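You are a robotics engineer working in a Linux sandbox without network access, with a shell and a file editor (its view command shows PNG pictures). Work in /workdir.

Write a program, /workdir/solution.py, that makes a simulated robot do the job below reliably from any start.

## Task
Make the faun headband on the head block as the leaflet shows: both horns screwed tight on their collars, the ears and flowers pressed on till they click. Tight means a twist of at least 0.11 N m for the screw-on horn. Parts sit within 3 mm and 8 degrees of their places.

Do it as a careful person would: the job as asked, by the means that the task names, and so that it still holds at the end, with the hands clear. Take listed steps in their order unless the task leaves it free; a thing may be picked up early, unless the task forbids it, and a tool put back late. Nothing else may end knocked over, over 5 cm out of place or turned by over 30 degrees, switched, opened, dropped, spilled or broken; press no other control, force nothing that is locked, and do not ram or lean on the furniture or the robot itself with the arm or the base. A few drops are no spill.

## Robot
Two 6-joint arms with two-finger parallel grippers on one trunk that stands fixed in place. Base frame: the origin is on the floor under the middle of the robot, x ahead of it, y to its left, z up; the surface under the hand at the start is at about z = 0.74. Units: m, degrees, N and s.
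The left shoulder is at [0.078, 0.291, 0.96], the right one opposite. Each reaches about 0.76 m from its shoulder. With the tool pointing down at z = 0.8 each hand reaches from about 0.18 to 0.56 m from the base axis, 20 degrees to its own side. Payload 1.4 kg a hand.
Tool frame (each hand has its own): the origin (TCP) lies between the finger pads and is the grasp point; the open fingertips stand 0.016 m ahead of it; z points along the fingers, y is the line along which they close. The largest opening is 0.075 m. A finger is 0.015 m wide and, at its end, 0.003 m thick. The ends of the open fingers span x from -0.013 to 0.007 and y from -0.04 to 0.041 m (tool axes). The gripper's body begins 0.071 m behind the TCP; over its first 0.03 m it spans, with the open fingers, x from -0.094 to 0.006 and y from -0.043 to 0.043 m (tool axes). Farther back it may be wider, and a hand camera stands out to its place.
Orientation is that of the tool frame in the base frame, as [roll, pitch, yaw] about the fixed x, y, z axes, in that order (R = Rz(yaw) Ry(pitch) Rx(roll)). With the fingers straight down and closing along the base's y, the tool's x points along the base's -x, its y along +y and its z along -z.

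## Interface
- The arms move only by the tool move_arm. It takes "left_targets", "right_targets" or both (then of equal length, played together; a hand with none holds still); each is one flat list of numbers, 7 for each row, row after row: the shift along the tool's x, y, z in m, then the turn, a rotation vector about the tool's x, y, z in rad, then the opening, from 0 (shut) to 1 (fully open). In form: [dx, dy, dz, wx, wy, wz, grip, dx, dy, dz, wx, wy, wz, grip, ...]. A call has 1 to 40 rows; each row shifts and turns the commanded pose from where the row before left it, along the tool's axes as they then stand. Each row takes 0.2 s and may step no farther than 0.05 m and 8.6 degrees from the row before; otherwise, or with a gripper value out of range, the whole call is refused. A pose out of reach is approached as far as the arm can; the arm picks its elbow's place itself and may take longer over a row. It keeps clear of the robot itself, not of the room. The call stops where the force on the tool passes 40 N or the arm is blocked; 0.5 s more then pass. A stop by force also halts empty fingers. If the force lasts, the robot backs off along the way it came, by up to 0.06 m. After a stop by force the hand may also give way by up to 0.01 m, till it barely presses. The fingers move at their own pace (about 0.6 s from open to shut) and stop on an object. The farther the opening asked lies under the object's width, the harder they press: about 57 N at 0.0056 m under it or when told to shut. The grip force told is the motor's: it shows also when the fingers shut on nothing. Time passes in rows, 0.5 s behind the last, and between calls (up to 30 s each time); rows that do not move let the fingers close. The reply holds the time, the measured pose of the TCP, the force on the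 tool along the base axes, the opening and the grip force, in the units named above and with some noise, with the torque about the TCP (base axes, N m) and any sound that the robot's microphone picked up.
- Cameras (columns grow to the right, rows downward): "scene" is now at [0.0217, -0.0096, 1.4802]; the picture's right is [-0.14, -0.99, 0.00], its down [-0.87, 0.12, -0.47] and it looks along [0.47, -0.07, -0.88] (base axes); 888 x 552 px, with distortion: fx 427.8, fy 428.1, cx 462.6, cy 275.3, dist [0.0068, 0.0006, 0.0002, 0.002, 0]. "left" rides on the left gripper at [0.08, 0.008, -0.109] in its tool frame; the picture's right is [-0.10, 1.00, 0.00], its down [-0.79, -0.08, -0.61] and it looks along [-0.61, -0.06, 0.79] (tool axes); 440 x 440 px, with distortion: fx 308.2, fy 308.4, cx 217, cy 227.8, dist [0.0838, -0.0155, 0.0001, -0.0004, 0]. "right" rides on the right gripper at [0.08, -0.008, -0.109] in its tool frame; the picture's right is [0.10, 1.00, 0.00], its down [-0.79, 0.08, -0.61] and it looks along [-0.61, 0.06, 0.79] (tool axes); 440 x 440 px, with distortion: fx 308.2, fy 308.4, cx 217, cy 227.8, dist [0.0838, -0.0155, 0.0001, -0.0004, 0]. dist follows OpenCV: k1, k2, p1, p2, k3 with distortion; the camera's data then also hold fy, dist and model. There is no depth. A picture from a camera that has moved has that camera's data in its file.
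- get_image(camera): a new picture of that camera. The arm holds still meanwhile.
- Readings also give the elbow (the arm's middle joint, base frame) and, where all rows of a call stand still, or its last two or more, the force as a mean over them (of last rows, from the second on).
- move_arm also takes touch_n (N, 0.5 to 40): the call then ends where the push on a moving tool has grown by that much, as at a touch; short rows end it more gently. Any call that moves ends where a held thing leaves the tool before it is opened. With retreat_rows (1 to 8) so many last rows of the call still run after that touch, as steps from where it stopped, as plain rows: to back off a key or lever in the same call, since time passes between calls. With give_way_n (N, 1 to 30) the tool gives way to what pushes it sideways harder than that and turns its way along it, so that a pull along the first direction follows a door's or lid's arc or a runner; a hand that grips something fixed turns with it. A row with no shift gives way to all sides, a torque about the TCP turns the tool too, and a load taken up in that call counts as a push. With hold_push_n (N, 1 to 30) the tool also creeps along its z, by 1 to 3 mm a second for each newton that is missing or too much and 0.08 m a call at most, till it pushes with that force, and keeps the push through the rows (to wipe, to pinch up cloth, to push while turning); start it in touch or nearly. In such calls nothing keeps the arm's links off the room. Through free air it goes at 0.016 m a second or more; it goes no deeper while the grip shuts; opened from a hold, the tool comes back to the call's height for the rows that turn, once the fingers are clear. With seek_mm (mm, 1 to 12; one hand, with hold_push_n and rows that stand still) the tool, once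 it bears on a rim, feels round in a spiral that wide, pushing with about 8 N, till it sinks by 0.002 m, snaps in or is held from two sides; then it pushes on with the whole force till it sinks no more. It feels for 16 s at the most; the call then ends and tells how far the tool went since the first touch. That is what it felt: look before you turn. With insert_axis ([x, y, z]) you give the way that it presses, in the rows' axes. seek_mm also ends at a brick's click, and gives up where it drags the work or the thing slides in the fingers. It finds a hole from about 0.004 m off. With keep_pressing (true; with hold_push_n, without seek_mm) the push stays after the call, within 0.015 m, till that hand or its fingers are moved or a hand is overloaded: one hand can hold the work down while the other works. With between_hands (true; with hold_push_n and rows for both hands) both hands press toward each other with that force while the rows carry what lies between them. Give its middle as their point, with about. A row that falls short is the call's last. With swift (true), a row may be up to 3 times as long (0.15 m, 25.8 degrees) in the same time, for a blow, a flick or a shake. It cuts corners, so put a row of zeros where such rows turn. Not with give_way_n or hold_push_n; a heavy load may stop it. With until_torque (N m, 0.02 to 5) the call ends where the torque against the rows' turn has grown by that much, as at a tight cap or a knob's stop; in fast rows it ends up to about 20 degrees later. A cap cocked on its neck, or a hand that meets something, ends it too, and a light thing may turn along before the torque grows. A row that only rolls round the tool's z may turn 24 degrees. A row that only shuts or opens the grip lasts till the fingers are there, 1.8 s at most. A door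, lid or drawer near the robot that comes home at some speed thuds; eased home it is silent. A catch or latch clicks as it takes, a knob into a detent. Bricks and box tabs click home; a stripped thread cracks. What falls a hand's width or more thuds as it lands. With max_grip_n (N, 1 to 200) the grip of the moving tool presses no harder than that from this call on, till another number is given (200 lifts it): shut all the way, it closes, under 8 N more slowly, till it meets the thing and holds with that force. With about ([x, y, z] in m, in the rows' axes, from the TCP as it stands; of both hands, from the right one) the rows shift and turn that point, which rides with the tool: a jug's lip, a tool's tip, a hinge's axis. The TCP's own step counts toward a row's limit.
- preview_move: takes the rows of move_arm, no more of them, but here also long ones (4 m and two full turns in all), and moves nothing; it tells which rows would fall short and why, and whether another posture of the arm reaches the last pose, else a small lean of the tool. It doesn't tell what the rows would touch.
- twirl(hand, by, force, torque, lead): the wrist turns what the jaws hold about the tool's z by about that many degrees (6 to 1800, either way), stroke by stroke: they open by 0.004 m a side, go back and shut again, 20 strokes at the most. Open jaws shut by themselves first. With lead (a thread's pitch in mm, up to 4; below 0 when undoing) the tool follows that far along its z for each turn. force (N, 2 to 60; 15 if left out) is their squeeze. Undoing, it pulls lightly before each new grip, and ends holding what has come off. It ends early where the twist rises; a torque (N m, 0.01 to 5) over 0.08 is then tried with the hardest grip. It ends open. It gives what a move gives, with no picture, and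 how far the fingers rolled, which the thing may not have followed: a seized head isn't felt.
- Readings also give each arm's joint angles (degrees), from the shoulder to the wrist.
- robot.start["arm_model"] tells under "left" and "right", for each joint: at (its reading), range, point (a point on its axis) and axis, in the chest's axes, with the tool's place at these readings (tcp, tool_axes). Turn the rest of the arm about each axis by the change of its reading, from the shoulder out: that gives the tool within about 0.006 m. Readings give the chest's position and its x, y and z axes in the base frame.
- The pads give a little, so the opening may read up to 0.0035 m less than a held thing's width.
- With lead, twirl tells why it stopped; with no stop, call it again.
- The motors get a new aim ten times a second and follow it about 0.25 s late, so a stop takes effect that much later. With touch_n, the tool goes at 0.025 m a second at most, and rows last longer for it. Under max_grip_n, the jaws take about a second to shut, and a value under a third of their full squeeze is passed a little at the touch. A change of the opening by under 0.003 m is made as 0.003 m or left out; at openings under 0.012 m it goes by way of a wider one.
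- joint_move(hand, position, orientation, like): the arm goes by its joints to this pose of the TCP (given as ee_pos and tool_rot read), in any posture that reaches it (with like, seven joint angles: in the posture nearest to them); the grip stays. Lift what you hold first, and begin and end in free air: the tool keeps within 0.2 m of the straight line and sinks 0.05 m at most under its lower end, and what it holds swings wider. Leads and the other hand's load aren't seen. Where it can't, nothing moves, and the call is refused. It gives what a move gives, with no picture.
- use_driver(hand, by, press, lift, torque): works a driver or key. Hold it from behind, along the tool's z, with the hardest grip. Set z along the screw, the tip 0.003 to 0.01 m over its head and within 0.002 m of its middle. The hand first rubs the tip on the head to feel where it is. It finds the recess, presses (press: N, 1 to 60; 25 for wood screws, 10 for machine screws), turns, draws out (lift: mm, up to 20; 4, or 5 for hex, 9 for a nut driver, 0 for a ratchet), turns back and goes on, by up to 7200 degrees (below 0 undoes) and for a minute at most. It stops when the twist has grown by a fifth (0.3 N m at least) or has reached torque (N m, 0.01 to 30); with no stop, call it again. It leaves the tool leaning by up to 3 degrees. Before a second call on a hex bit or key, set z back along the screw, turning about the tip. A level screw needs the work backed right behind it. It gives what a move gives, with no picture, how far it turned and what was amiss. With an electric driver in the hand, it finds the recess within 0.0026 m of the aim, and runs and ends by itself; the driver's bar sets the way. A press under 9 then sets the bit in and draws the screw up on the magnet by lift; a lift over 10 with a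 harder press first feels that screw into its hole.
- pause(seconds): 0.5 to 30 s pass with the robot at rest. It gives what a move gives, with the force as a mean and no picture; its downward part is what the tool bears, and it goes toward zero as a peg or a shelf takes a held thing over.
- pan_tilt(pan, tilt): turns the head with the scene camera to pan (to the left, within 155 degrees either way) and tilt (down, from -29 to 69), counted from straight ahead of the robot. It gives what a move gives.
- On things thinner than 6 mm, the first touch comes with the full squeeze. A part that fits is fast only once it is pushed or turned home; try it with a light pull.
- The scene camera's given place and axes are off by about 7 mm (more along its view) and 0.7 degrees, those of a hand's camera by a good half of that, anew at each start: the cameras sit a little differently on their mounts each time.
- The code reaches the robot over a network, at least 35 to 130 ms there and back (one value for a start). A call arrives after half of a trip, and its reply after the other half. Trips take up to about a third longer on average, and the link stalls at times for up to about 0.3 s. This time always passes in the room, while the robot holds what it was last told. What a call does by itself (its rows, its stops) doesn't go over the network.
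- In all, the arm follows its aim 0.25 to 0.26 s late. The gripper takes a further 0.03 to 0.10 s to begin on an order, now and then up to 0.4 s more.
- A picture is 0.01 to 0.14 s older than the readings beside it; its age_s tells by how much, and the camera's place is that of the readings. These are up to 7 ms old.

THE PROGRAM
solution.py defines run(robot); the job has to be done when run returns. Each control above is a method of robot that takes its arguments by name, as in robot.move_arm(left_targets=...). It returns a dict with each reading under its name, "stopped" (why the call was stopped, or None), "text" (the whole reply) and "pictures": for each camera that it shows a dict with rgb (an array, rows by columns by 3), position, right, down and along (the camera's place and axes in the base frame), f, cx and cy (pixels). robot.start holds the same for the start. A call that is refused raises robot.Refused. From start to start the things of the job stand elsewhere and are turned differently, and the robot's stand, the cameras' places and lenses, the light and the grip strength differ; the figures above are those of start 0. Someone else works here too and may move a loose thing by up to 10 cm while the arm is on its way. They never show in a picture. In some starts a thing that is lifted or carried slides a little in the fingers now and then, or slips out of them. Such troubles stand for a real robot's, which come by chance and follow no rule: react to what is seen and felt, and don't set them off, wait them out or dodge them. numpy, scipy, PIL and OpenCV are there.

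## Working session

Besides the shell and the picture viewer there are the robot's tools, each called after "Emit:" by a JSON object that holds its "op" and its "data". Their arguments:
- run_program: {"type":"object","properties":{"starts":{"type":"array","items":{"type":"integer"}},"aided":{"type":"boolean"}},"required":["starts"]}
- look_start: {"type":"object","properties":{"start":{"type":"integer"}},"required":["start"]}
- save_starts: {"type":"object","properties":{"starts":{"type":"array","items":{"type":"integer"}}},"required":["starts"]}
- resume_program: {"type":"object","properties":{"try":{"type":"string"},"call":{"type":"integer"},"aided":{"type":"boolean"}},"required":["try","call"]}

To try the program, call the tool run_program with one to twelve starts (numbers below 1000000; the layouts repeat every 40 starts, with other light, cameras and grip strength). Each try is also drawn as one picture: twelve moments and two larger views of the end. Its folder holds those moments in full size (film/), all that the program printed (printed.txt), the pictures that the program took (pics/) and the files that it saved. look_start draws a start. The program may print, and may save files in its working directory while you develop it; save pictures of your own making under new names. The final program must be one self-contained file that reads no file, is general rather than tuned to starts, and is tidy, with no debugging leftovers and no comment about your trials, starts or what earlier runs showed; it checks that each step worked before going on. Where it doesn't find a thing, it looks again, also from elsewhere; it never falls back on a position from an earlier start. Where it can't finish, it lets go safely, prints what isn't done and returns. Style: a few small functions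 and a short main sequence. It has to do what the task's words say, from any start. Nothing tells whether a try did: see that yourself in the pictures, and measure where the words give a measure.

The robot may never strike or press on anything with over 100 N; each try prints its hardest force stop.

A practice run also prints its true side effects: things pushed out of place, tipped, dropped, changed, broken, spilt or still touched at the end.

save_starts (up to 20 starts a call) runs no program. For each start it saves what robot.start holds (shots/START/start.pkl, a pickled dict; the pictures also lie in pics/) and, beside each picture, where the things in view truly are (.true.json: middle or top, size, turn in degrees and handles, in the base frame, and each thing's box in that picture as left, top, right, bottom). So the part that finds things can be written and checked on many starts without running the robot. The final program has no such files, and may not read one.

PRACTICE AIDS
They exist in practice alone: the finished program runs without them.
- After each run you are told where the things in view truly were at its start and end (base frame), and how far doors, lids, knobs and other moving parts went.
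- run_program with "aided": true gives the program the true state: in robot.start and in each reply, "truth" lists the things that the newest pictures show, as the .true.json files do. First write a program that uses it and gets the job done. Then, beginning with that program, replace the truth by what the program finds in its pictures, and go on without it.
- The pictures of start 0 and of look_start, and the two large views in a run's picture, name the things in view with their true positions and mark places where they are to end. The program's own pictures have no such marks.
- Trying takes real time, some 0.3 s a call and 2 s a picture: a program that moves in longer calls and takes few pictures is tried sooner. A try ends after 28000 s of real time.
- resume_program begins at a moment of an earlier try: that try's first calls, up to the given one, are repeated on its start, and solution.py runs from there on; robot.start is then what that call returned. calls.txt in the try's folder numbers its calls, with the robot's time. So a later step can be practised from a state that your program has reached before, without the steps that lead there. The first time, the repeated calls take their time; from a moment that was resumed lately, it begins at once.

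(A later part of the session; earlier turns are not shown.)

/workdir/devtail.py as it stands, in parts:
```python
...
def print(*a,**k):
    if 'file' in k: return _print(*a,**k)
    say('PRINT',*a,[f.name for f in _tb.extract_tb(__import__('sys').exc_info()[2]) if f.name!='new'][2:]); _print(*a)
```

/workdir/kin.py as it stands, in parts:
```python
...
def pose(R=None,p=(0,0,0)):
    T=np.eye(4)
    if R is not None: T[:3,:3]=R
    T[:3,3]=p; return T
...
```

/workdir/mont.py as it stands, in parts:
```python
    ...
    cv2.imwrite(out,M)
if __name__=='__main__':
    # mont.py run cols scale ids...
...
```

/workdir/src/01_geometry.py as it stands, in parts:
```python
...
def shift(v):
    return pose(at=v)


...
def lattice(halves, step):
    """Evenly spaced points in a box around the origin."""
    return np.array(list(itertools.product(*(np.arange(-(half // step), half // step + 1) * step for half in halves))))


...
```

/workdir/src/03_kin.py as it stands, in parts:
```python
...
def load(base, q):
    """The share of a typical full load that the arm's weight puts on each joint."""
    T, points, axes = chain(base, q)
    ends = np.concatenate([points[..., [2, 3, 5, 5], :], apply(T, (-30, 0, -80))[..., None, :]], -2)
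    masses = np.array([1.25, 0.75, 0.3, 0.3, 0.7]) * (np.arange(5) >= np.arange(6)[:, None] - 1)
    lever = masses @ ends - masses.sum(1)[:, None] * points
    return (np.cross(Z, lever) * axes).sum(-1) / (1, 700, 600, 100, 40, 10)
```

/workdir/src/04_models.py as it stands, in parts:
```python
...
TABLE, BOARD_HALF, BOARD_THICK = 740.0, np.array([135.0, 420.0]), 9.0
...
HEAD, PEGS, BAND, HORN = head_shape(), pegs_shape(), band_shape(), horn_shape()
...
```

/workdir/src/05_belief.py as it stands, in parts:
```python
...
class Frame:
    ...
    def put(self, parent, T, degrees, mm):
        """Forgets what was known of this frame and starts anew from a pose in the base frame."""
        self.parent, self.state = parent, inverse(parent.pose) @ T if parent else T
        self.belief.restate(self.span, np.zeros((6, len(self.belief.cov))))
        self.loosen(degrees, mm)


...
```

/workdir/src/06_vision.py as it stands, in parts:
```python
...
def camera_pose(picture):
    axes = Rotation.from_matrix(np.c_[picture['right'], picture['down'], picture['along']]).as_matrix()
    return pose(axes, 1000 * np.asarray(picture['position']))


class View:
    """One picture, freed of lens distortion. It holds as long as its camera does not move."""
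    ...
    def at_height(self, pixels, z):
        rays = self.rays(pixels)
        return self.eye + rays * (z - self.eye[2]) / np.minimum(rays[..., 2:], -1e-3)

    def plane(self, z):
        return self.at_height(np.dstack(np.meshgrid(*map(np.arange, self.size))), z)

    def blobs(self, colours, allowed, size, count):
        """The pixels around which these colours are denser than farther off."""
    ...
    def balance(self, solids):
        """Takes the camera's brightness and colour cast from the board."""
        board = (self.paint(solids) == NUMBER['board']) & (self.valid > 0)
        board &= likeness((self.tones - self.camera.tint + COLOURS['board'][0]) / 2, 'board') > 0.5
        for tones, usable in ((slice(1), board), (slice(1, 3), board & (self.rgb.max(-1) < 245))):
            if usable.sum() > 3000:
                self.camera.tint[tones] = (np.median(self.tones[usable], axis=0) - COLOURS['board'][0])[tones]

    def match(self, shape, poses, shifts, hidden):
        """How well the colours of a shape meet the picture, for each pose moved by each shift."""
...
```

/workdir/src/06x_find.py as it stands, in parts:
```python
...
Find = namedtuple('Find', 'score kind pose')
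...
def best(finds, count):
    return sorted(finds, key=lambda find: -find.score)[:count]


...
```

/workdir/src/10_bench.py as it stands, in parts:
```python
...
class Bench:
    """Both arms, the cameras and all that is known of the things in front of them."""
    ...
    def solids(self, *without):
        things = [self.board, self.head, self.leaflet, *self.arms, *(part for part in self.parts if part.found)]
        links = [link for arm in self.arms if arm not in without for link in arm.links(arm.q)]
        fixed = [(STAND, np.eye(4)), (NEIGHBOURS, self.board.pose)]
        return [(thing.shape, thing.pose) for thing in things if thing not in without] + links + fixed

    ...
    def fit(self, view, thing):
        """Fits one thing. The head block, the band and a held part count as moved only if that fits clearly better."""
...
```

View /workdir/runs/045_start79/film.png

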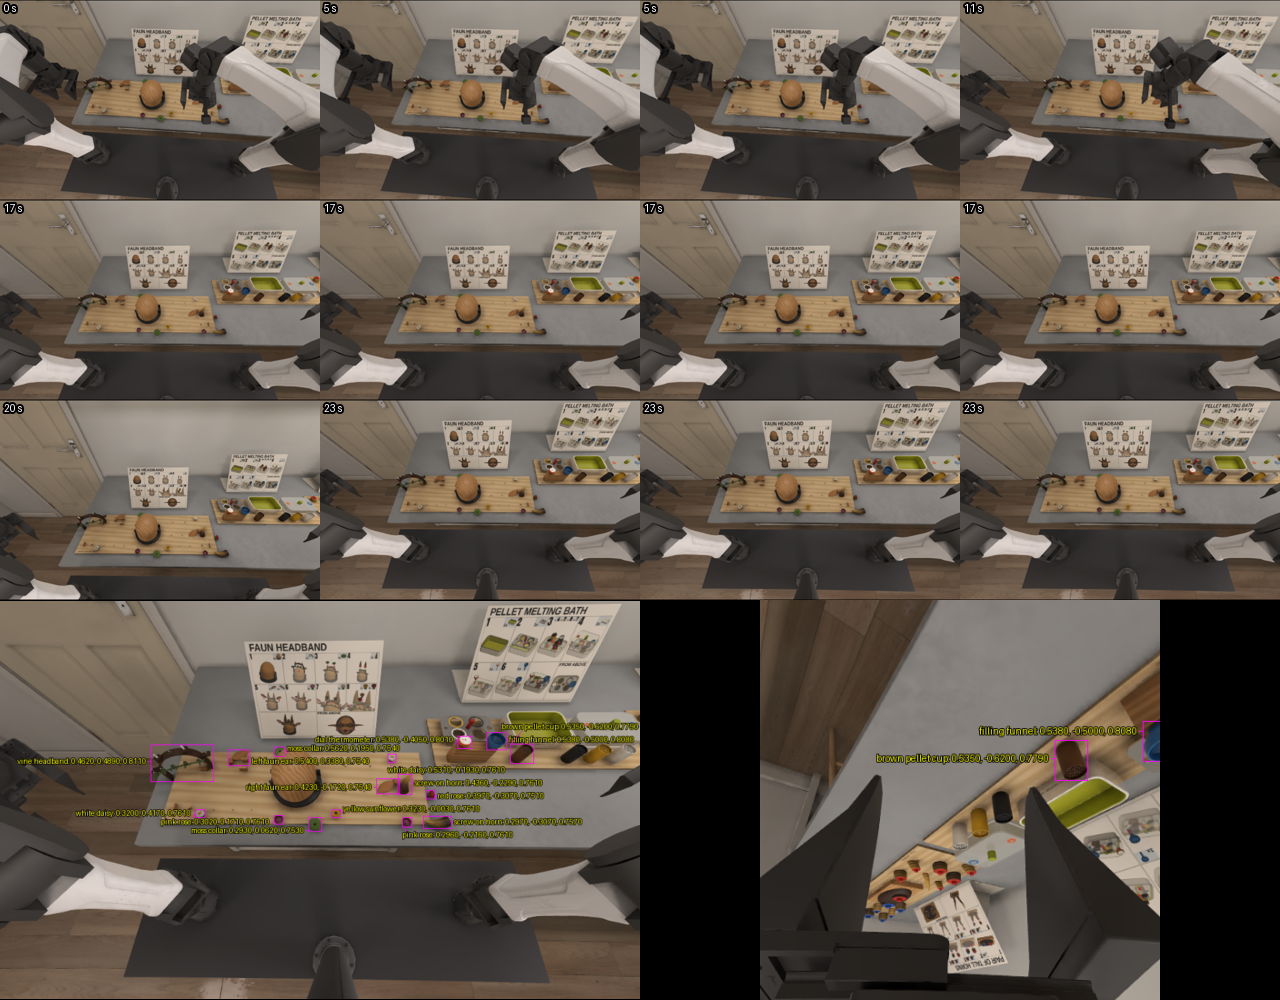

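```bash
cd /workdir && cat src/06_vision.py src/06x_find.py; cat lib.py tile.py; cat src/13_run.py
```

```text
# ---------------------------------------------------------------- seeing

# Bits of edge. The rows tell how far each moves along its normal for a twist of the thing.
Outline = namedtuple('Outline', 'points pixels normals lengths colours rows')
Tripod = namedtuple('Tripod', 'pose tint')


def sample(image, at):
    flat = np.clip(at, -9, 9999).reshape(len(at), -1, 2).astype(np.float32)
    return cv2.remap(image, flat, None, cv2.INTER_LINEAR).reshape(at.shape[:-1] + image.shape[2:])


def tones_of(rgb):
    r, g, b = cv2.split(np.log(np.float32(rgb) + 8))
    return cv2.merge([(r + g + b) / 3, r - 1.4 * g + 0.4 * b, g - b])


def likeness(tones, colour):
    mean, scatter = np.float32(COLOURS[colour])
    return 1 / (1 + (((tones - mean) / scatter) ** 2).sum(-1) ** 2 / 50)


def contrast_of(tones, ground):
    return np.linalg.norm((tones - ground) / np.float32([0.3, 0.08, 0.16]), axis=-1).clip(0, 1)


def camera_pose(picture):
    axes = Rotation.from_matrix(np.c_[picture['right'], picture['down'], picture['along']]).as_matrix()
    return pose(axes, 1000 * np.asarray(picture['position']))


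class View:
    """One picture, freed of lens distortion. It holds as long as its camera does not move."""

    def __init__(self, picture, camera):
        self.camera, self.shares = camera, {}
        self.f, self.c = np.array([picture['f'], picture.get('fy', picture['f'])]), np.array([picture['cx'], picture['cy']])
        self.size = np.array(picture['rgb'].shape[1::-1])
        K = np.r_[np.c_[np.diag(self.f), self.c], [Z]]
        at = cv2.initUndistortRectifyMap(K, np.array(picture.get('dist', np.zeros(5))), None, K, self.size, cv2.CV_32FC2)[0]
        self.rgb = cv2.remap(np.float32(picture['rgb']), at, None, cv2.INTER_CUBIC, borderMode=cv2.BORDER_REPLICATE).clip(0, 255)
        self.valid = np.float32(((at > 3) & (at < self.size - 4)).all(-1))
        self.tones, self.contrast = tones_of(cv2.GaussianBlur(self.rgb, (0, 0), 0.8)), np.ones_like(self.valid)

    @property
    def eye(self):
        return self.camera.pose[:3, 3]

    def shows(self, thing):
        return self.shares.get(thing, 0) >= 0.5

    def denies(self, thing):
        return self.shares.get(thing, 1) < 0.5

    def project(self, points):
        """Pixel and depth of points."""
        seen = apply(inverse(self.camera.pose), points)
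        return seen[..., :2] / np.maximum(seen[..., 2:], 1) * self.f + self.c, seen[..., 2]

    def rays(self, pixels):
        flat = (pixels - self.c) / self.f
        return np.insert(flat, 2, 1, axis=-1) @ self.camera.pose[:3, :3].T

    def at_height(self, pixels, z):
        rays = self.rays(pixels)
        return self.eye + rays * (z - self.eye[2]) / np.minimum(rays[..., 2:], -1e-3)

    def plane(self, z):
        return self.at_height(np.dstack(np.meshgrid(*map(np.arange, self.size))), z)

    def blobs(self, colours, allowed, size, count):
        """The pixels around which these colours are denser than farther off."""
        like = np.max([likeness(self.tones - self.camera.tint, colour) for colour in colours], axis=0)
        density = np.subtract(*(cv2.GaussianBlur(like * self.contrast * allowed, (0, 0), blur) for blur in (size / 3.5, size / 1.3)))
        for _ in range(count):
            _, peak, _, pixel = cv2.minMaxLoc(density)
            if peak > 0.05:
                cv2.circle(density, pixel, int(1.8 * size), 0, -1)
                yield np.array(pixel, float)

    def paint(self, solids, corner=(0, 0), size=None, scale=1.0):
        """A picture of colour numbers for (shape, pose) pairs; 0 is empty, 255 is 'none'."""
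        image, patches = np.zeros((self.size if size is None else size)[::-1], np.uint8), []
        for shape, T in solids:
            pixels, depth = self.project(apply(T, shape.points))
            pixels, first = np.int32((((pixels - corner + 0.5) * scale - 0.5) * 8).clip(-1e5, 1e5)), 0
            for colour, points in shape.pieces:
                span, first = slice(first, first + len(points)), first + len(points)
                if depth[span].min() > 5:
                    patches.append((depth[span].mean() + 1000 * (colour == 'board'), NUMBER.get(colour, 255), pixels[span]))
        for _, number, pixels in sorted(patches, key=lambda patch: -patch[0]):
            cv2.fillConvexPoly(image, cv2.convexHull(pixels), number, shift=3)
        return image

    def balance(self, solids):
        """Takes the camera's brightness and colour cast from the board."""
        board = (self.paint(solids) == NUMBER['board']) & (self.valid > 0)
        board &= likeness((self.tones - self.camera.tint + COLOURS['board'][0]) / 2, 'board') > 0.5
        for tones, usable in ((slice(1), board), (slice(1, 3), board & (self.rgb.max(-1) < 245))):
            if usable.sum() > 3000:
                self.camera.tint[tones] = (np.median(self.tones[usable], axis=0) - COLOURS['board'][0])[tones]

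    def match(self, shape, poses, shifts, hidden):
        """How well the colours of a shape meet the picture, for each pose moved by each shift."""
        centre = apply(poses[0], shape.centre)
        slides = self.project(centre + shifts)[0] - self.project(centre)[0]
        pixels = self.project(apply(np.array(poses), shape.points))[0].reshape(-1, 2).clip(-20, self.size + 20)
        scale = min(1.0, max(60 / (np.ptp(pixels, axis=0).max() + 1), 0.35))
        corner, slack = pixels.min(0) - 5 / scale, min(int(abs(slides).max() * scale) + 1, 60)
        size = np.int32(np.ptp(pixels, axis=0) * scale) + 11
        grid = corner + (np.dstack(np.meshgrid(*map(np.arange, size + 2 * slack))) - slack + 0.5) / scale - 0.5
        tones, shown = sample(self.tones, grid) - self.camera.tint, sample(self.valid * ~hidden, grid)
        contrast, scores = sample(self.contrast, grid), []
        maps = {colour: (likeness(tones, colour) * contrast - 0.4) * shown for colour in set(shape.colours) - {'none'}}
        for T in poses:
            image = self.paint([(shape, T)], corner, size, scale)
            around = cv2.dilate(image, np.ones((9, 9))) * (cv2.dilate(image, np.ones((3, 3))) == 0)
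            met, total = 0, 0
            for colour, like in maps.items():
                inside, outside = image == NUMBER[colour], around == NUMBER[colour]
                stamp = inside / (inside.sum() + 1) - outside / (outside.sum() + 0.2 * inside.sum() + 1)
                weight = (inside.sum() + 1e-6) ** 0.4
                met, total = met + cv2.matchTemplate(like, np.float32(weight * stamp), cv2.TM_CCORR), total + weight
            scores.append(sample(met, slides * scale + slack) / total)
        return np.array(scores)

    def outline(self, shape, T, others):
        """The bits of edge that should show against another colour."""
        bits = shape.rim(apply(inverse(T), self.eye))
        points = apply(T, shape.middle[bits])
        pixels, depth = self.project(points)
        keep = (depth > 20) & (sample(self.valid, pixels) > 0.9)
        bits, points, pixels, depth = bits[keep], points[keep], pixels[keep], depth[keep]
        run = self.project(points + shape.run[bits] @ T[:3, :3].T)[0] - pixels
        inward = self.project(points + unit(apply(T, shape.centres[shape.piece[bits]]) - points))[0] - pixels
        normals = unit(run)[:, ::-1] * (1, -1)
        normals *= -np.sign((normals * inward).sum(1, keepdims=True))
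        eye, rays = self.eye, self.rays(np.vstack([pixels - 1.2 * normals, pixels + 0.8 * normals, pixels + 2.5 * normals]))
        nearest, met = np.full(len(rays), np.inf), np.full(len(rays), '', 'U8')
        mine = np.zeros(len(rays), bool)
        for solid, place in [(shape, T), *others]:
            far, piece = solid.hit(apply(inverse(place), eye), rays @ place[:3, :3])
            closer = far < nearest
            nearest[closer], met[closer], mine[closer] = far[closer], solid.colours[piece[closer]], place is T
        own, met = shape.colours[shape.piece[bits]], met.reshape(3, -1)
        alike = (met == own) | (mine.reshape(3, -1) & shape.blends)
        keep = (own != 'none') & alike[0] & ~alike[1:].any(0) & (nearest.reshape(3, -1)[2] > depth - 5)
        points, normals, relative = shape.middle[bits[keep]], normals[keep], inverse(self.camera.pose) @ T
        seen, across = apply(relative, points), normals * self.f
        slopes = np.c_[across, -(across * seen[:, :2]).sum(1) / seen[:, 2]] / seen[:, 2:] @ relative[:3, :3]
        return Outline(points, pixels[keep], normals, np.linalg.norm(run[keep], axis=1).clip(0, 6), own[keep],
                       np.c_[np.cross(points, slopes), slopes])

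    def edges(self, outline, reach):
        """The offset of the likeliest edge along each normal, the trust in it, and the share of the outline that is met."""
        steps = np.arange(-int(2 * reach) - 6, int(2 * reach) + 7) / 2
        at = outline.pixels[:, None] + steps[:, None] * outline.normals[:, None]
        rgb = sample(self.rgb, at)
        change = 300 * np.linalg.norm(gaussian_filter1d(rgb, 1.4, axis=1, order=1), axis=2) / (rgb.mean(2).clip(0, 110) + 30)
        tones, like = sample(self.tones, at) - self.camera.tint, np.zeros(change.shape)
        for colour in set(outline.colours):
            like[outline.colours == colour] = likeness(tones[outline.colours == colour], colour)
        here, before, after, steps = change[:, 6:-6], change[:, 5:-7], change[:, 7:-5], steps[6:-6]
        good = ((here >= before) & (here > after) & (here > 3)) * here / (here + 10) * sample(self.valid, at[:, 6:-6])
        good = good * (0.05 + like[:, 2:-10]) * (1.2 - like[:, 11:-1]) * np.exp(-0.85 * (steps / reach) ** 2)
        best = np.arange(len(good)), good.argmax(1)
        fine = (before - after)[best] / np.minimum((before + after - 2 * here)[best], -1e-6) / 4
        offsets, good = np.where(good[best] > 0, steps[best[1]] + fine, 0), good[best]
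        share = np.average((good > 0.1) & (abs(offsets) < 1.2), weights=outline.lengths)
        return offsets, good * outline.lengths / (1 + (4 * offsets / reach) ** 2) / reach, share

    def pull(self, thing, others, start, sigmas):
        """Pulls a thing's outline onto the picture, looking for it within so many standard deviations."""
        belief, reach = thing.belief, None
        step = np.zeros(len(belief.cov))
        while reach is None or reach > 1.5:
            outline, slope = self.outline(thing.shape, thing.pose, others), thing.slope_from(self.camera)
            rows, doubt = outline.rows, slope @ belief.cov @ slope.T
            if outline.lengths.sum() < 25:
                return None
            if reach is None:
                reach = min(sigmas * (1 + np.sqrt(((rows @ doubt) * rows).sum(1).mean())), 16 if sigmas < 4 else 90)
            if reach > 16:
                slides = lattice((reach, reach), 2)
                shifts = slides / self.f * self.project(thing.centre)[1] @ self.camera.pose[:3, :2].T
                scores = self.match(thing.shape, [thing.pose], shifts, self.covered(others, thing.centre))
                offsets = outline.normals @ slides[scores.argmax()]
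                trust, reach = outline.lengths / outline.lengths.sum(), 12
            else:
                offsets, trust, share = self.edges(outline, max(reach, 2.5))
                reach *= 0.75
            weight, drive = rows.T @ (rows * trust[:, None]), rows.T @ (trust * offsets)
            flaw = self.flaw(outline.points, inverse(self.camera.pose) @ thing.pose)
            damping = np.linalg.inv(np.eye(6) + weight @ flaw)
            weight = damping @ weight
            step = belief.gain(slope, weight) @ (damping @ drive + weight @ slope @ step)
            belief.correct(start, step)
        surprise = (slope @ step) @ np.linalg.solve(doubt + flaw, slope @ step)
        return share - 0.04 * max(np.sqrt(surprise) - 3, 0), step, slope, weight

    def fit(self, thing, others, least=0.5):
        """Keeps the best fit if that share of the outline is met. Returns the share, or None if the thing is out of sight."""
        belief, start, best = thing.belief, thing.belief.states(), None
        for sigmas in (3, 7, 1.6):
            result = self.pull(thing, others, start, sigmas)
            belief.correct(start, np.zeros(len(belief.cov)))
            if result and (not best or result[0] > best[0] + 0.04):
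                best = result
            if not best or best[0] > 0.75:
                break
        if best and best[0] >= least:
            belief.correct(start, best[1])
            belief.narrow(*best[2:])
        return best and best[0]

    def flaw(self, points, relative):
        """The doubt that stays in any fit, since models and edges are slightly off."""
        middle = points.mean(0)
        ray = apply(relative, middle) @ relative[:3, :3]
        far, size = np.linalg.norm(ray), np.linalg.norm(points.std(0))
        blur = np.hypot(0.12, 0.2 * far / self.f[0])
        doubt = spread(np.degrees(blur / size), blur) + block_diag(np.zeros((3, 3)), np.outer(ray, ray) * (1.5 * blur / size) ** 2)
        return adjoint(shift(middle)) @ doubt @ adjoint(shift(middle)).T

    def covered(self, solids, at):
        """The pixels taken by solids, as far as they may lie in front of a point."""
        far = np.linalg.norm(at - self.eye)
        return self.paint([(shape, T) for shape, T in solids
                           if shape is not BOARD and np.linalg.norm(apply(T, shape.centre) - self.eye) < far]) > 0

    def keep(self, solids):
        """A copy for finding what stands out from the table. It stays true when the camera and these solids move on."""
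        kept, reach = copy.copy(self), np.clip(45 * self.f[0] / (self.eye[2] - TABLE), 1, 100)
        ground = tones_of(cv2.medianBlur(np.uint8(self.rgb), 2 * int(reach) + 1))
        kept.camera, kept.solids = Tripod(self.camera.pose, self.camera.tint.copy()), solids
        kept.contrast = contrast_of(self.tones, ground)
        return kept


# ---------------------------------------------------------------- finding loose things

Find = namedtuple('Find', 'score kind pose')
CONVINCING, SURE = 0.2, 0.4


def footing(shape, T):
    """How high the lowest point of a thing is over the board or the table, and how a twist changes that."""
    points = apply(T, shape.skin)
    heights = points[:, 2] + np.clip(3 * (abs(points[:, :2]) - BOARD_HALF + 3).max(1), 0, BOARD_THICK)
    return heights.min(), np.r_[np.cross(shape.skin[heights.argmin()], T[2, :3]), T[2, :3]]


def ground(board, at):
    """The point of the board or the table under a point."""
    x, y, _ = apply(inverse(board), at)
    return apply(board, (x, y, 0 if (np.abs((x, y)) < BOARD_HALF).all() else -BOARD_THICK))


def leads(view, board, kind, colours, count):
    """Points of the table where, going by these colours, a kind of part may lie."""
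    height = board[2, 3] + (70 if kind.shape is BAND else 12)
    x, y, _ = np.moveaxis(apply(inverse(board), view.plane(height)), -1, 0)
    painted = view.paint(view.solids)
    free = ((painted == 0) | (painted == NUMBER['board'])) & (abs(y + 20) < 495) & (abs(x - 25) < 237)
    table = view.tones[free & (painted == 0)]
    if len(table) > 0.2 * free.sum():
        free = free * contrast_of(view.tones, np.median(table, axis=0))
    size = min(kind.shape.radius, 35) * view.f[0] / (1.2 * (view.eye[2] - board[2, 3]))
    return [ground(board, view.at_height(pixel, height)) for pixel in view.blobs(colours, free, size, count)]


def best(finds, count):
    return sorted(finds, key=lambda find: -find.score)[:count]


def guesses(views, kind, at, reach):
    """For each side that a part may lie on, the poses near a point in which its colours meet the views best."""
    shifts, finds = lattice((reach, reach, 3 * (len(views) > 1)), 1.5) * (1, 1, 3), []
    hidden = [view.covered(view.solids, at) for view in views]
    for down in kind.downs:
        poses = kind.lying(down, at)
        scores = np.mean([view.match(kind.shape, poses, shifts, mask) for view, mask in zip(views, hidden)], axis=0)
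        finds += best([Find(row.max(), kind, shift(shifts[row.argmax()]) @ T) for row, T in zip(scores, poses)], 2)
    return finds


def refine(views, board, find):
    """Pulls the outline of a thing on the table onto all views at once, each of which may be slightly shifted."""
    shape, T, step = find.kind.shape, find.pose, np.zeros(6 + 3 * len(views))
    doubt = adjoint(shift(shape.centre)) @ spread(15, 6) @ adjoint(shift(shape.centre)).T
    stiffness = block_diag(np.linalg.inv(doubt), np.eye(3 * len(views)) / 2)
    for reach in min(shape.radius / 5, 8) * 0.8 ** np.arange(8):
        height, slope = footing(shape, inverse(board) @ T)
        slope = np.r_[slope, 0 * step[6:]]
        weight, drive, shares = stiffness + np.outer(slope, slope), -stiffness @ step - slope * height, []
        places = [shift(aside) @ T for aside in step[6:].reshape(-1, 3)]
        for view, place, own in zip(views, places, np.eye(len(views))):
            outline = view.outline(shape, place, view.solids)
            if outline.lengths.sum() > 15:
                offsets, trust, share = view.edges(outline, max(reach * view.f[0] / np.linalg.norm(view.eye - T[:3, 3]), 2.5))
                rows = np.c_[outline.rows, np.kron(own, outline.rows[:, 3:] @ T[:3, :3].T)]
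                weight, drive = weight + rows.T * trust @ rows, drive + rows.T @ (trust * offsets)
                shares.append(share)
        move = np.linalg.solve(weight, drive)
        step, T = step + move, T @ from_twist(move[:6])
    colours = [view.match(shape, [place], np.zeros((1, 3)), view.covered(view.solids, apply(T, shape.centre)))
               for view, place in zip(views, places)]
    return Find((np.mean(colours) + 0.2 + 0.1 * (T[2, 2] > 0.9)) * min(shares, default=0), find.kind, T)


def sightings(view, board, kind, sockets):
    """What may be parts of a kind in one picture. So many green spots are tried as sockets of flowers that lie on their faces."""
    def rough(colours, count, each):
        points = leads(view, board, kind, colours, count)
        return [find for at in points for find in best(guesses([view], kind, at, 0.7 * kind.shape.radius + 5), each)]
    finds = best(rough(set(kind.shape.colours) - {'steel', 'green'}, 14, 2), 8)
    if kind.turns and 'green' in kind.shape.colours:
        finds += rough(['green'], sockets, 1)
    return [refine([view], board, find) for find in finds]
import glob,pickle,sys,time,os
exec(''.join(open(f).read() for f in sorted(glob.glob('/workdir/src/*.py')))+open('/workdir/devtail.py').read())
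DEV.out='/workdir/v'
def rundir(r): return sorted(glob.glob('/workdir/runs/%s*'%r),key=len)[0]
def records(r):
    f=open(rundir(r)+'/rec.pkl','rb'); out=[]
    while True:
        try: out.append(pickle.load(f))
        except EOFError: return out
class Replay:
    Refused=RuntimeError
    def __init__(s,r,first=0): s.rec=records(r); s.start=s.rec[0]; s.k=first
    def __getattr__(s,name):
        def f(**kw):
            s.k+=1; n,k,r=s.rec[s.k]; assert n==name,(s.k,n,name); return r
        return f
def at_call(r,call):
    """the state at the last look before this call, after studying it"""
    import re
    n=[int(m[2]) for m in re.finditer(r' c(\d+)\]  pic(\d+)',open(rundir(r)+'/log.txt').read()) if int(m[1])<=call][-1]
    b=Maker(Replay(r)); v=restore(b,f'{rundir(r)}/lk{n}.pkl'); return b,v,n
def named(b,name): return [p for p in b.parts if p.name==name][0]
print=_print
import sys,cv2,numpy as np
c=int(sys.argv[1]); w=1500//c; ims=[]
for f in sys.argv[2:]:
    im=cv2.imread(f); s=w/max(im.shape[:2]); im=cv2.resize(im,None,fx=s,fy=s,interpolation=cv2.INTER_AREA); t=np.zeros((w,w,3),np.uint8); t[:im.shape[0],:im.shape[1]]=im[:w,:w]
    cv2.putText(t,f.split('/')[-1],(5,18),0,.6,(0,255,255),2); ims.append(t)
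while len(ims)%c: ims.append(0*ims[0])
cv2.imwrite('/tmp/a.png',np.vstack([np.hstack(ims[k:k+c]) for k in range(0,len(ims),c)]))


def run(robot):
    maker = Maker(robot)
    try:
        maker.survey()
        maker.make_room()
        for part in maker.parts:
            maker.fit_on(part)
        maker.straighten()
        print('The faun headband is made.')
    except Trouble as trouble:
        print(f'Not finished: {trouble}. Still to fit:', ', '.join(part.name for part in maker.parts if not part.done) or 'nothing')
    maker.clear_away()
```

```bash
cd /workdir && cat runs/045_start79/pics/011_scene.json; ls shots | tr '\n' ' '; cat fake.py | head -40; grep -n "COLOURS = " -A22 src/*.py | cut -c1-220; grep -n "^HEAD\|^BOARD" -A4 src/04_models.py | cut -c1-220
cat > fb.py <<'E'
import json,sys,glob,pickle,numpy as np,cv2,time
exec(''.join(open(f).read() for f in sorted(glob.glob('/workdir/src/*.py'))))
def pic(f):
    d=json.load(open(f[:-4]+'.json')); d['rgb']=cv2.imread(f)[...,::-1].copy(); return d
START=pickle.load(open(sorted(glob.glob('shots/*/start.pkl'))[0],'rb'))
class R:
    Refused=RuntimeError; start=START
if __name__=='__main__':
  for f in sys.argv[1:]:
    self=Bench(R()); picture=pic(f)
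    for arm in self.arms: arm.q=np.radians([55*arm.sign,0,90,75,0,0])
    self.solids=lambda *w:[(t.shape,t.pose) for t in (self.board,self.head) if t not in w]
    self.scene.state = camera_pose(picture)
    view, height, shifts = View(picture, self.scene), TABLE + BOARD_THICK + 90, lattice((60, 60, 0), 3)
    ahead, finds = (abs(view.plane(height)[..., :2] - (450, 0)) < 300).all(-1), []
    print(f)
    for pixel in view.blobs(['head'], ahead, 50, 4):
        at = view.at_height(pixel, height) - 90 * Z
        scores = view.match(HEAD, [shift(at)], shifts, np.zeros_like(ahead))[0]
        finds.append(Find(scores.max(), None, shift(at + shifts[scores.argmax()])))
        print('  blob',pixel,at.round(),scores.max().round(2),finds[-1].pose[:3,3].round())
    for find in best(finds, 4):
        self.board.put(None, find.pose, (0.1, 0.1, 1.5), (8, 8, 2))
        view.balance(self.solids())
        print('  ',find.pose[:3,3].round(),self.scene.tint.round(2),[view.fit(thing, self.solids(thing)) for thing in (self.head, self.board)])
E
python fb.py runs/045_start{79,81}/pics/01[135]_scene.png runs/045_start{77,80}/pics/011_scene.png
```

```text
{"position": [0.0297, 0.0001, 1.4877], "right": [0.0016, -1.0, 0.0], "down": [-0.8287, -0.0013, -0.5597], "along": [0.5597, 0.0009, -0.8287], "f": 347.0, "cx": 462.6, "cy": 275.3, "fy": 347.3, "dist": [0.0068, 0.0006, 0.0002, 0.002, 0], "model": "radial", "age_s": 0.024}0 1 10 11 12 13 14 15 16 17 18 19 2 20 21 22 23 24 25 26 27 28 29 3 30 31 32 33 34 35 36 37 38 39 4 5 6 7 8 9 # dry run with an ideal robot and ideal sight: python fake.py start firstpart lastpart
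from lib import *
from lib import _print
L=pickle.load(open('layouts.pkl','rb')); s=int(sys.argv[1]); DEV.out=f'/workdir/v/fake{s}'; os.makedirs(DEV.out,exist_ok=True)
class Fake:
    Refused=RuntimeError
    def __init__(f): f.start=records('022')[0]; f.t=0; f.w={'left':75,'right':75}; f.n=0
    def reply(f):
        r=dict(stopped=None,text='heard: click' if DEV.pushing else '',t=f.t); DEV.t=f.t; DEV.calls+=1
        for a in b.arms:
            q=posture(a.base,f.T[a.name]); fl=-a.sign
            r[a.name+'_joint angles']=np.insert(np.degrees(q)*(fl,1,1,1,fl,fl)+(0,0,0,0,90,0),2,0); r[a.name+'_ee_pos']=chain(a.base,q)[0][:3,3]/1000; r[a.name+'_width']=f.w[a.name]/1000; r[a.name+'_wrist_torque']=[0,0,.3]; r[a.name+'_finger_force']=r[a.name+'_ft_force']=0
        DEV.last=r; return r
    def joint_move(f,**k): f.t+=.8; return f.reply()
    def move_arm(f,**k):
        for a in b.arms:
            for row in np.reshape(k.get(a.name+'_targets',[]),(-1,7)):
                f.T[a.name]=f.T[a.name]@from_twist([*row[3:6],*row[:3]*1000]); f.t+=.2
                f.w[a.name]=row[6]*75 if row[6]>0 else min(f.w[a.name],f.width.get(a.name,0))
        f.t+=.7; return f.reply()
LAG*=0; LAG_DOUBT*=0; STIFFNESS*=100
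f=Fake(); b=Maker(f); d=L[s]; b.board.state=d['board']; b.leaflet.state=d['leaflet']; f.width={}
if len(sys.argv)>4: b.board.state=shift((int(sys.argv[4]),int(sys.argv[5]),749)); DEV.out+='_'.join(sys.argv[3:]); os.makedirs(DEV.out,exist_ok=True); s=sys.argv[1:]
for a in b.arms: a.read=np.radians([55*a.sign,0,90,75,0,0]); a.correct(0*a.state,np.zeros(42)); a.aim=a.pose
f.T={a.name:a.pose for a in b.arms}; first,last=int(sys.argv[2]),int(sys.argv[3])
for p,(fo,T,seat) in zip(b.parts,d['parts']): p.seat=seat; p.down=-T[2,:3]; p.found,p.parent,p.state=fo,b.board,T
nouns=[p.noun for p in b.parts]; b.parts.sort(key=lambda p:(nouns.index(p.noun),-p.seat[1,3]))
for p in b.parts[:first]: p.found,p.parent,p.state,p.done=1,p.host,p.seat,True
class V:
    def __init__(v,c): v.eye=c.pose[:3,3]; f.t+=2; f.n+=1; say(' look',c.name)
    def shows(v,t): return True
Bench.look=lambda s,c:V(c)
def insp(s,p): s.peer(p.centre,[s.peer(p.centre,subject=p).eye],subject=p)
Bench.inspect=insp
def nosearch(s,p): raise Trouble('nowhere')
Bench.search=nosearch
wrap(Maker,'pinch',None,lambda s,a,p,t,w,fo:f.width.update({a.name:w-1}))
wrap(Maker,'poke',None,lambda s,p:f.width.clear())
def _st(s,a,h,t,testing=0): f.width[a.name]=31
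Maker.has_arrived=lambda s,a,h:True
src/04_models.py:6:COLOURS = {
src/04_models.py-7-    'board': ((5.00, 0.04, 0.33), (0.35, 0.030, 0.08)),
src/04_models.py-8-    'peg': ((4.47, 0.12, 0.47), (0.39, 0.029, 0.08)),
src/04_models.py-9-    'head': ((4.66, 0.11, 0.46), (0.37, 0.025, 0.08)),
src/04_models.py-10-    'dark': ((3.90, 0.01, 0.04), (0.45, 0.040, 0.10)),
src/04_models.py-11-    'hand': ((3.70, 0.02, 0.03), (0.50, 0.090, 0.14)),
src/04_models.py-12-    'steel': ((4.60, 0.00, 0.12), (0.50, 0.050, 0.10)),
src/04_models.py-13-    'brown': ((3.90, 0.18, 0.23), (0.44, 0.043, 0.08)),
src/04_models.py-14-    'green': ((3.90, -0.27, 0.50), (0.55, 0.120, 0.13)),
src/04_models.py-15-    'moss': ((4.30, -0.44, 0.67), (0.45, 0.080, 0.10)),
src/04_models.py-16-    'root': ((3.98, 0.14, 0.26), (0.42, 0.049, 0.12)),
src/04_models.py-17-    'horn': ((4.28, 0.06, 0.51), (0.44, 0.030, 0.13)),
src/04_models.py-18-    'tip': ((4.52, 0.02, 0.62), (0.45, 0.033, 0.13)),
src/04_models.py-19-    'ear': ((4.57, 0.18, 0.48), (0.31, 0.020, 0.05)),
src/04_models.py-20-    'lining': ((4.85, 0.19, 0.20), (0.40, 0.040, 0.07)),
src/04_models.py-21-    'gold': ((4.75, -0.07, 0.88), (0.38, 0.075, 0.27)),
src/04_models.py-22-    'yellow': ((4.50, -0.20, 1.17), (0.38, 0.090, 0.23)),
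src/04_models.py-23-    'white': ((5.25, 0.01, 0.12), (0.32, 0.025, 0.07)),
src/04_models.py-24-    'red': ((3.50, 1.00, 0.10), (0.45, 0.260, 0.10)),
src/04_models.py-25-    'pink': ((4.14, 0.59, -0.08), (0.45, 0.120, 0.09)),
src/04_models.py-26-}
src/04_models.py-27-NUMBER = {colour: k + 1 for k, colour in enumerate(COLOURS)}
src/04_models.py-28-TABLE, BOARD_HALF, BOARD_THICK = 740.0, np.array([135.0, 420.0]), 9.0
116:HEAD, PEGS, BAND, HORN = head_shape(), pegs_shape(), band_shape(), horn_shape()
117:BOARD = Shape([*PEGS.pieces, *[('board', box((x, y, -BOARD_THICK), (x + 134.5, y + 140, 0)))
118-                               for x in (-134.5, 0) for y in range(-420, 420, 140)]], 5)
119-COLLAR = Shape([('moss', lathe([(18.1, 0), (20.1, 2.8), (19.6, 6.5), (14, COLLAR_THICK)], sides=32))])
120-STAND = Shape([('none', box((-100, -440, 795), (161, 440, 865)))], 200)
121-NEIGHBOURS = Shape([('none', box((40, -900, 0), (400, -495, 125)))], 200)
runs/045_start79/pics/011_scene.png
  blob [349. 298.] [408. 246. 749.] 0.23 [444. 306. 749.]
  blob [571. 340.] [ 312. -217.  749.] 0.11 [ 345. -199.  749.]
  blob [459. 339.] [314.   8. 749.] 0.11 [353. -19. 749.]
  blob [317. 411.] [175. 260. 749.] -0.06 [133. 272. 749.]
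   [444. 306. 749.] [-0.26  0.05 -0.01] [np.float64(0.10561102659085907), np.float64(0.4764450042652903)]
   [ 345. -199.  749.] [-0.19  0.   -0.28] [np.float64(0.27011416351666545), np.float64(0.43423495411641944)]
   [353. -19. 749.] [-0.21  0.03 -0.23] [np.float64(0.2718401877548225), np.float64(0.4013410608978994)]
   [133. 272. 749.] [-0.9   0.02 -0.29] [np.float64(0.17915481942542483), np.float64(0.18911467310256158)]
runs/045_start79/pics/013_scene.png
  blob [348. 350.] [416. 246. 749.] 0.23 [449. 306. 749.]
  blob [574. 398.] [ 312. -216.  749.] 0.12 [ 348. -198.  749.]
  blob [454. 399.] [309.  17. 749.] 0.11 [354. -22. 749.]
  blob [513. 331.] [ 464. -112.  749.] 0.16 [443. -97. 749.]
   [449. 306. 749.] [-0.25  0.05 -0.02] [np.float64(0.1247079915519289), np.float64(0.4804807311685777)]
   [443. -97. 749.] [-0.15  0.04 -0.02] [np.float64(0.18733068462347036), np.float64(0.41577984673294527)]
   [ 348. -198.  749.] [-0.18  0.   -0.28] [np.float64(0.2797582318326854), np.float64(0.3765230183074639)]
   [354. -22. 749.] [-0.21  0.02 -0.25] [np.float64(0.24055378571439803), np.float64(0.4568412688043856)]
runs/045_start79/pics/015_scene.png
  blob [348. 243.] [408. 247. 749.] 0.23 [444. 307. 749.]
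  blob [570. 284.] [ 312. -217.  749.] 0.11 [ 345. -202.  749.]
  blob [460. 284.] [312.   6. 749.] 0.11 [354. -21. 749.]
  blob [467. 146.] [691. -10. 749.] -0.01 [643.   2. 749.]
   [444. 307. 749.] [-0.26  0.05 -0.01] [np.float64(0.12302465889414536), np.float64(0.4959335565406719)]
   [354. -21. 749.] [-0.23  0.03 -0.11] [np.float64(0.25279557084782156), np.float64(0.39153451172258513)]
   [ 345. -202.  749.] [-0.18  0.   -0.28] [np.float64(0.23616862604380487), np.float64(0.3954179652424404)]
   [643.   2. 749.] [-0.2   0.01 -0.23] [np.float64(0.21753695372574658), np.float64(0.27593336067809304)]
runs/045_start81/pics/011_scene.png
  blob [272. 403.] [251. 267. 749.] 0.16 [311. 294. 749.]
  blob [311. 301.] [417. 242. 749.] 0.24 [393. 275. 749.]
  blob [650. 399.] [ 257. -264.  749.] 0.1 [ 302. -324.  749.]
  blob [386. 405.] [248. 107. 749.] 0.12 [305. 110. 749.]
   [393. 275. 749.] [-0.15  0.07 -0.04] [np.float64(0.1508514416376452), np.float64(0.5560075098490688)]
   [311. 294. 749.] [-0.33  0.07 -0.1 ] [np.float64(0.14309152765806746), np.float64(0.17403386695951667)]
   [305. 110. 749.] [-0.15  0.06 -0.1 ] [np.float64(0.2826196574956497), np.float64(0.27539445294512854)]
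   [ 302. -324.  749.] [ 0.06  0.03 -0.28] [np.float64(0.20340968471974283), np.float64(0.21513673140554163)]
runs/045_start81/pics/013_scene.png
  blob [262. 490.] [248. 268. 749.] 0.17 [308. 292. 749.]
  blob [306. 375.] [422. 248. 749.] 0.24 [392. 278. 749.]
  blob [657. 486.] [ 253. -261.  749.] 0.1 [ 301. -321.  749.]
  blob [378. 492.] [246. 113. 749.] 0.12 [282.  83. 749.]
   [392. 278. 749.] [-0.14  0.07 -0.04] [np.float64(0.13884988328790054), np.float64(0.4826762360654342)]
   [308. 292. 749.] [-0.23  0.07 -0.09] [np.float64(0.14516095748879723), np.float64(0.275777509369561)]
   [282.  83. 749.] [-0.05  0.06 -0.04] [np.float64(0.5284130915709467), np.float64(0.7012202450982477)]
   [ 301. -321.  749.] [ 0.1   0.06 -0.06] [np.float64(0.1315537527716614), np.float64(0.22636160757405574)]
runs/045_start81/pics/015_scene.png
  blob [277. 326.] [252. 266. 749.] 0.16 [312. 293. 749.]
  blob [310. 227.] [418. 242. 749.] 0.24 [388. 275. 749.]
  blob [646. 322.] [ 258. -264.  749.] 0.1 [ 312. -258.  749.]
  blob [389. 327.] [250. 105. 749.] 0.13 [304. 108. 749.]
   [388. 275. 749.] [-0.16  0.07 -0.04] [np.float64(0.13455153188887672), np.float64(0.4237756124632713)]
   [312. 293. 749.] [-0.33  0.07 -0.1 ] [np.float64(0.16871504428267528), np.float64(0.2808708651735076)]
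   [304. 108. 749.] [-0.16  0.06 -0.08] [np.float64(0.27842871106089356), np.float64(0.25020459471428597)]
   [ 312. -258.  749.] [ 0.05  0.03 -0.28] [np.float64(0.20065321525355184), np.float64(0.3295601864649282)]Traceback (most recent call last):
  File "/workdir/fb.py", line 10, in <module>
    self=Bench(R()); picture=pic(f)
                             ~~~^^^
  File "/workdir/fb.py", line 4, in pic
    d=json.load(open(f[:-4]+'.json')); d['rgb']=cv2.imread(f)[...,::-1].copy(); return d
                ~~~~^^^^^^^^^^^^^^^^
FileNotFoundError: [Errno 2] No such file or directory: 'runs/045_start77/pics/011_scene.json'
```

```bash
cd /workdir && python tile.py 2 runs/045_start79/pics/011_scene.png runs/045_start81/pics/011_scene.png runs/045_start77/pics/011_scene.png runs/045_start80/pics/011_scene.png; ls runs/*/pics/01[0-9]_scene.png | wc -l; find runs -name '01[0-9]_scene.png' -size +1k | wc -l
```

```text
25
25[ WARN:0@0.046] global loadsave.cpp:275 findDecoder imread_('runs/045_start77/pics/011_scene.png'): can't open/read file: check file path/integrity
Traceback (most recent call last):
  File "/workdir/tile.py", line 4, in <module>
    im=cv2.imread(f); s=w/max(im.shape[:2]); im=cv2.resize(im,None,fx=s,fy=s,interpolation=cv2.INTER_AREA); t=np.zeros((w,w,3),np.uint8); t[:im.shape[0],:im.shape[1]]=im[:w,:w]
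                              ^^^^^^^^
AttributeError: 'NoneType' object has no attribute 'shape'
```

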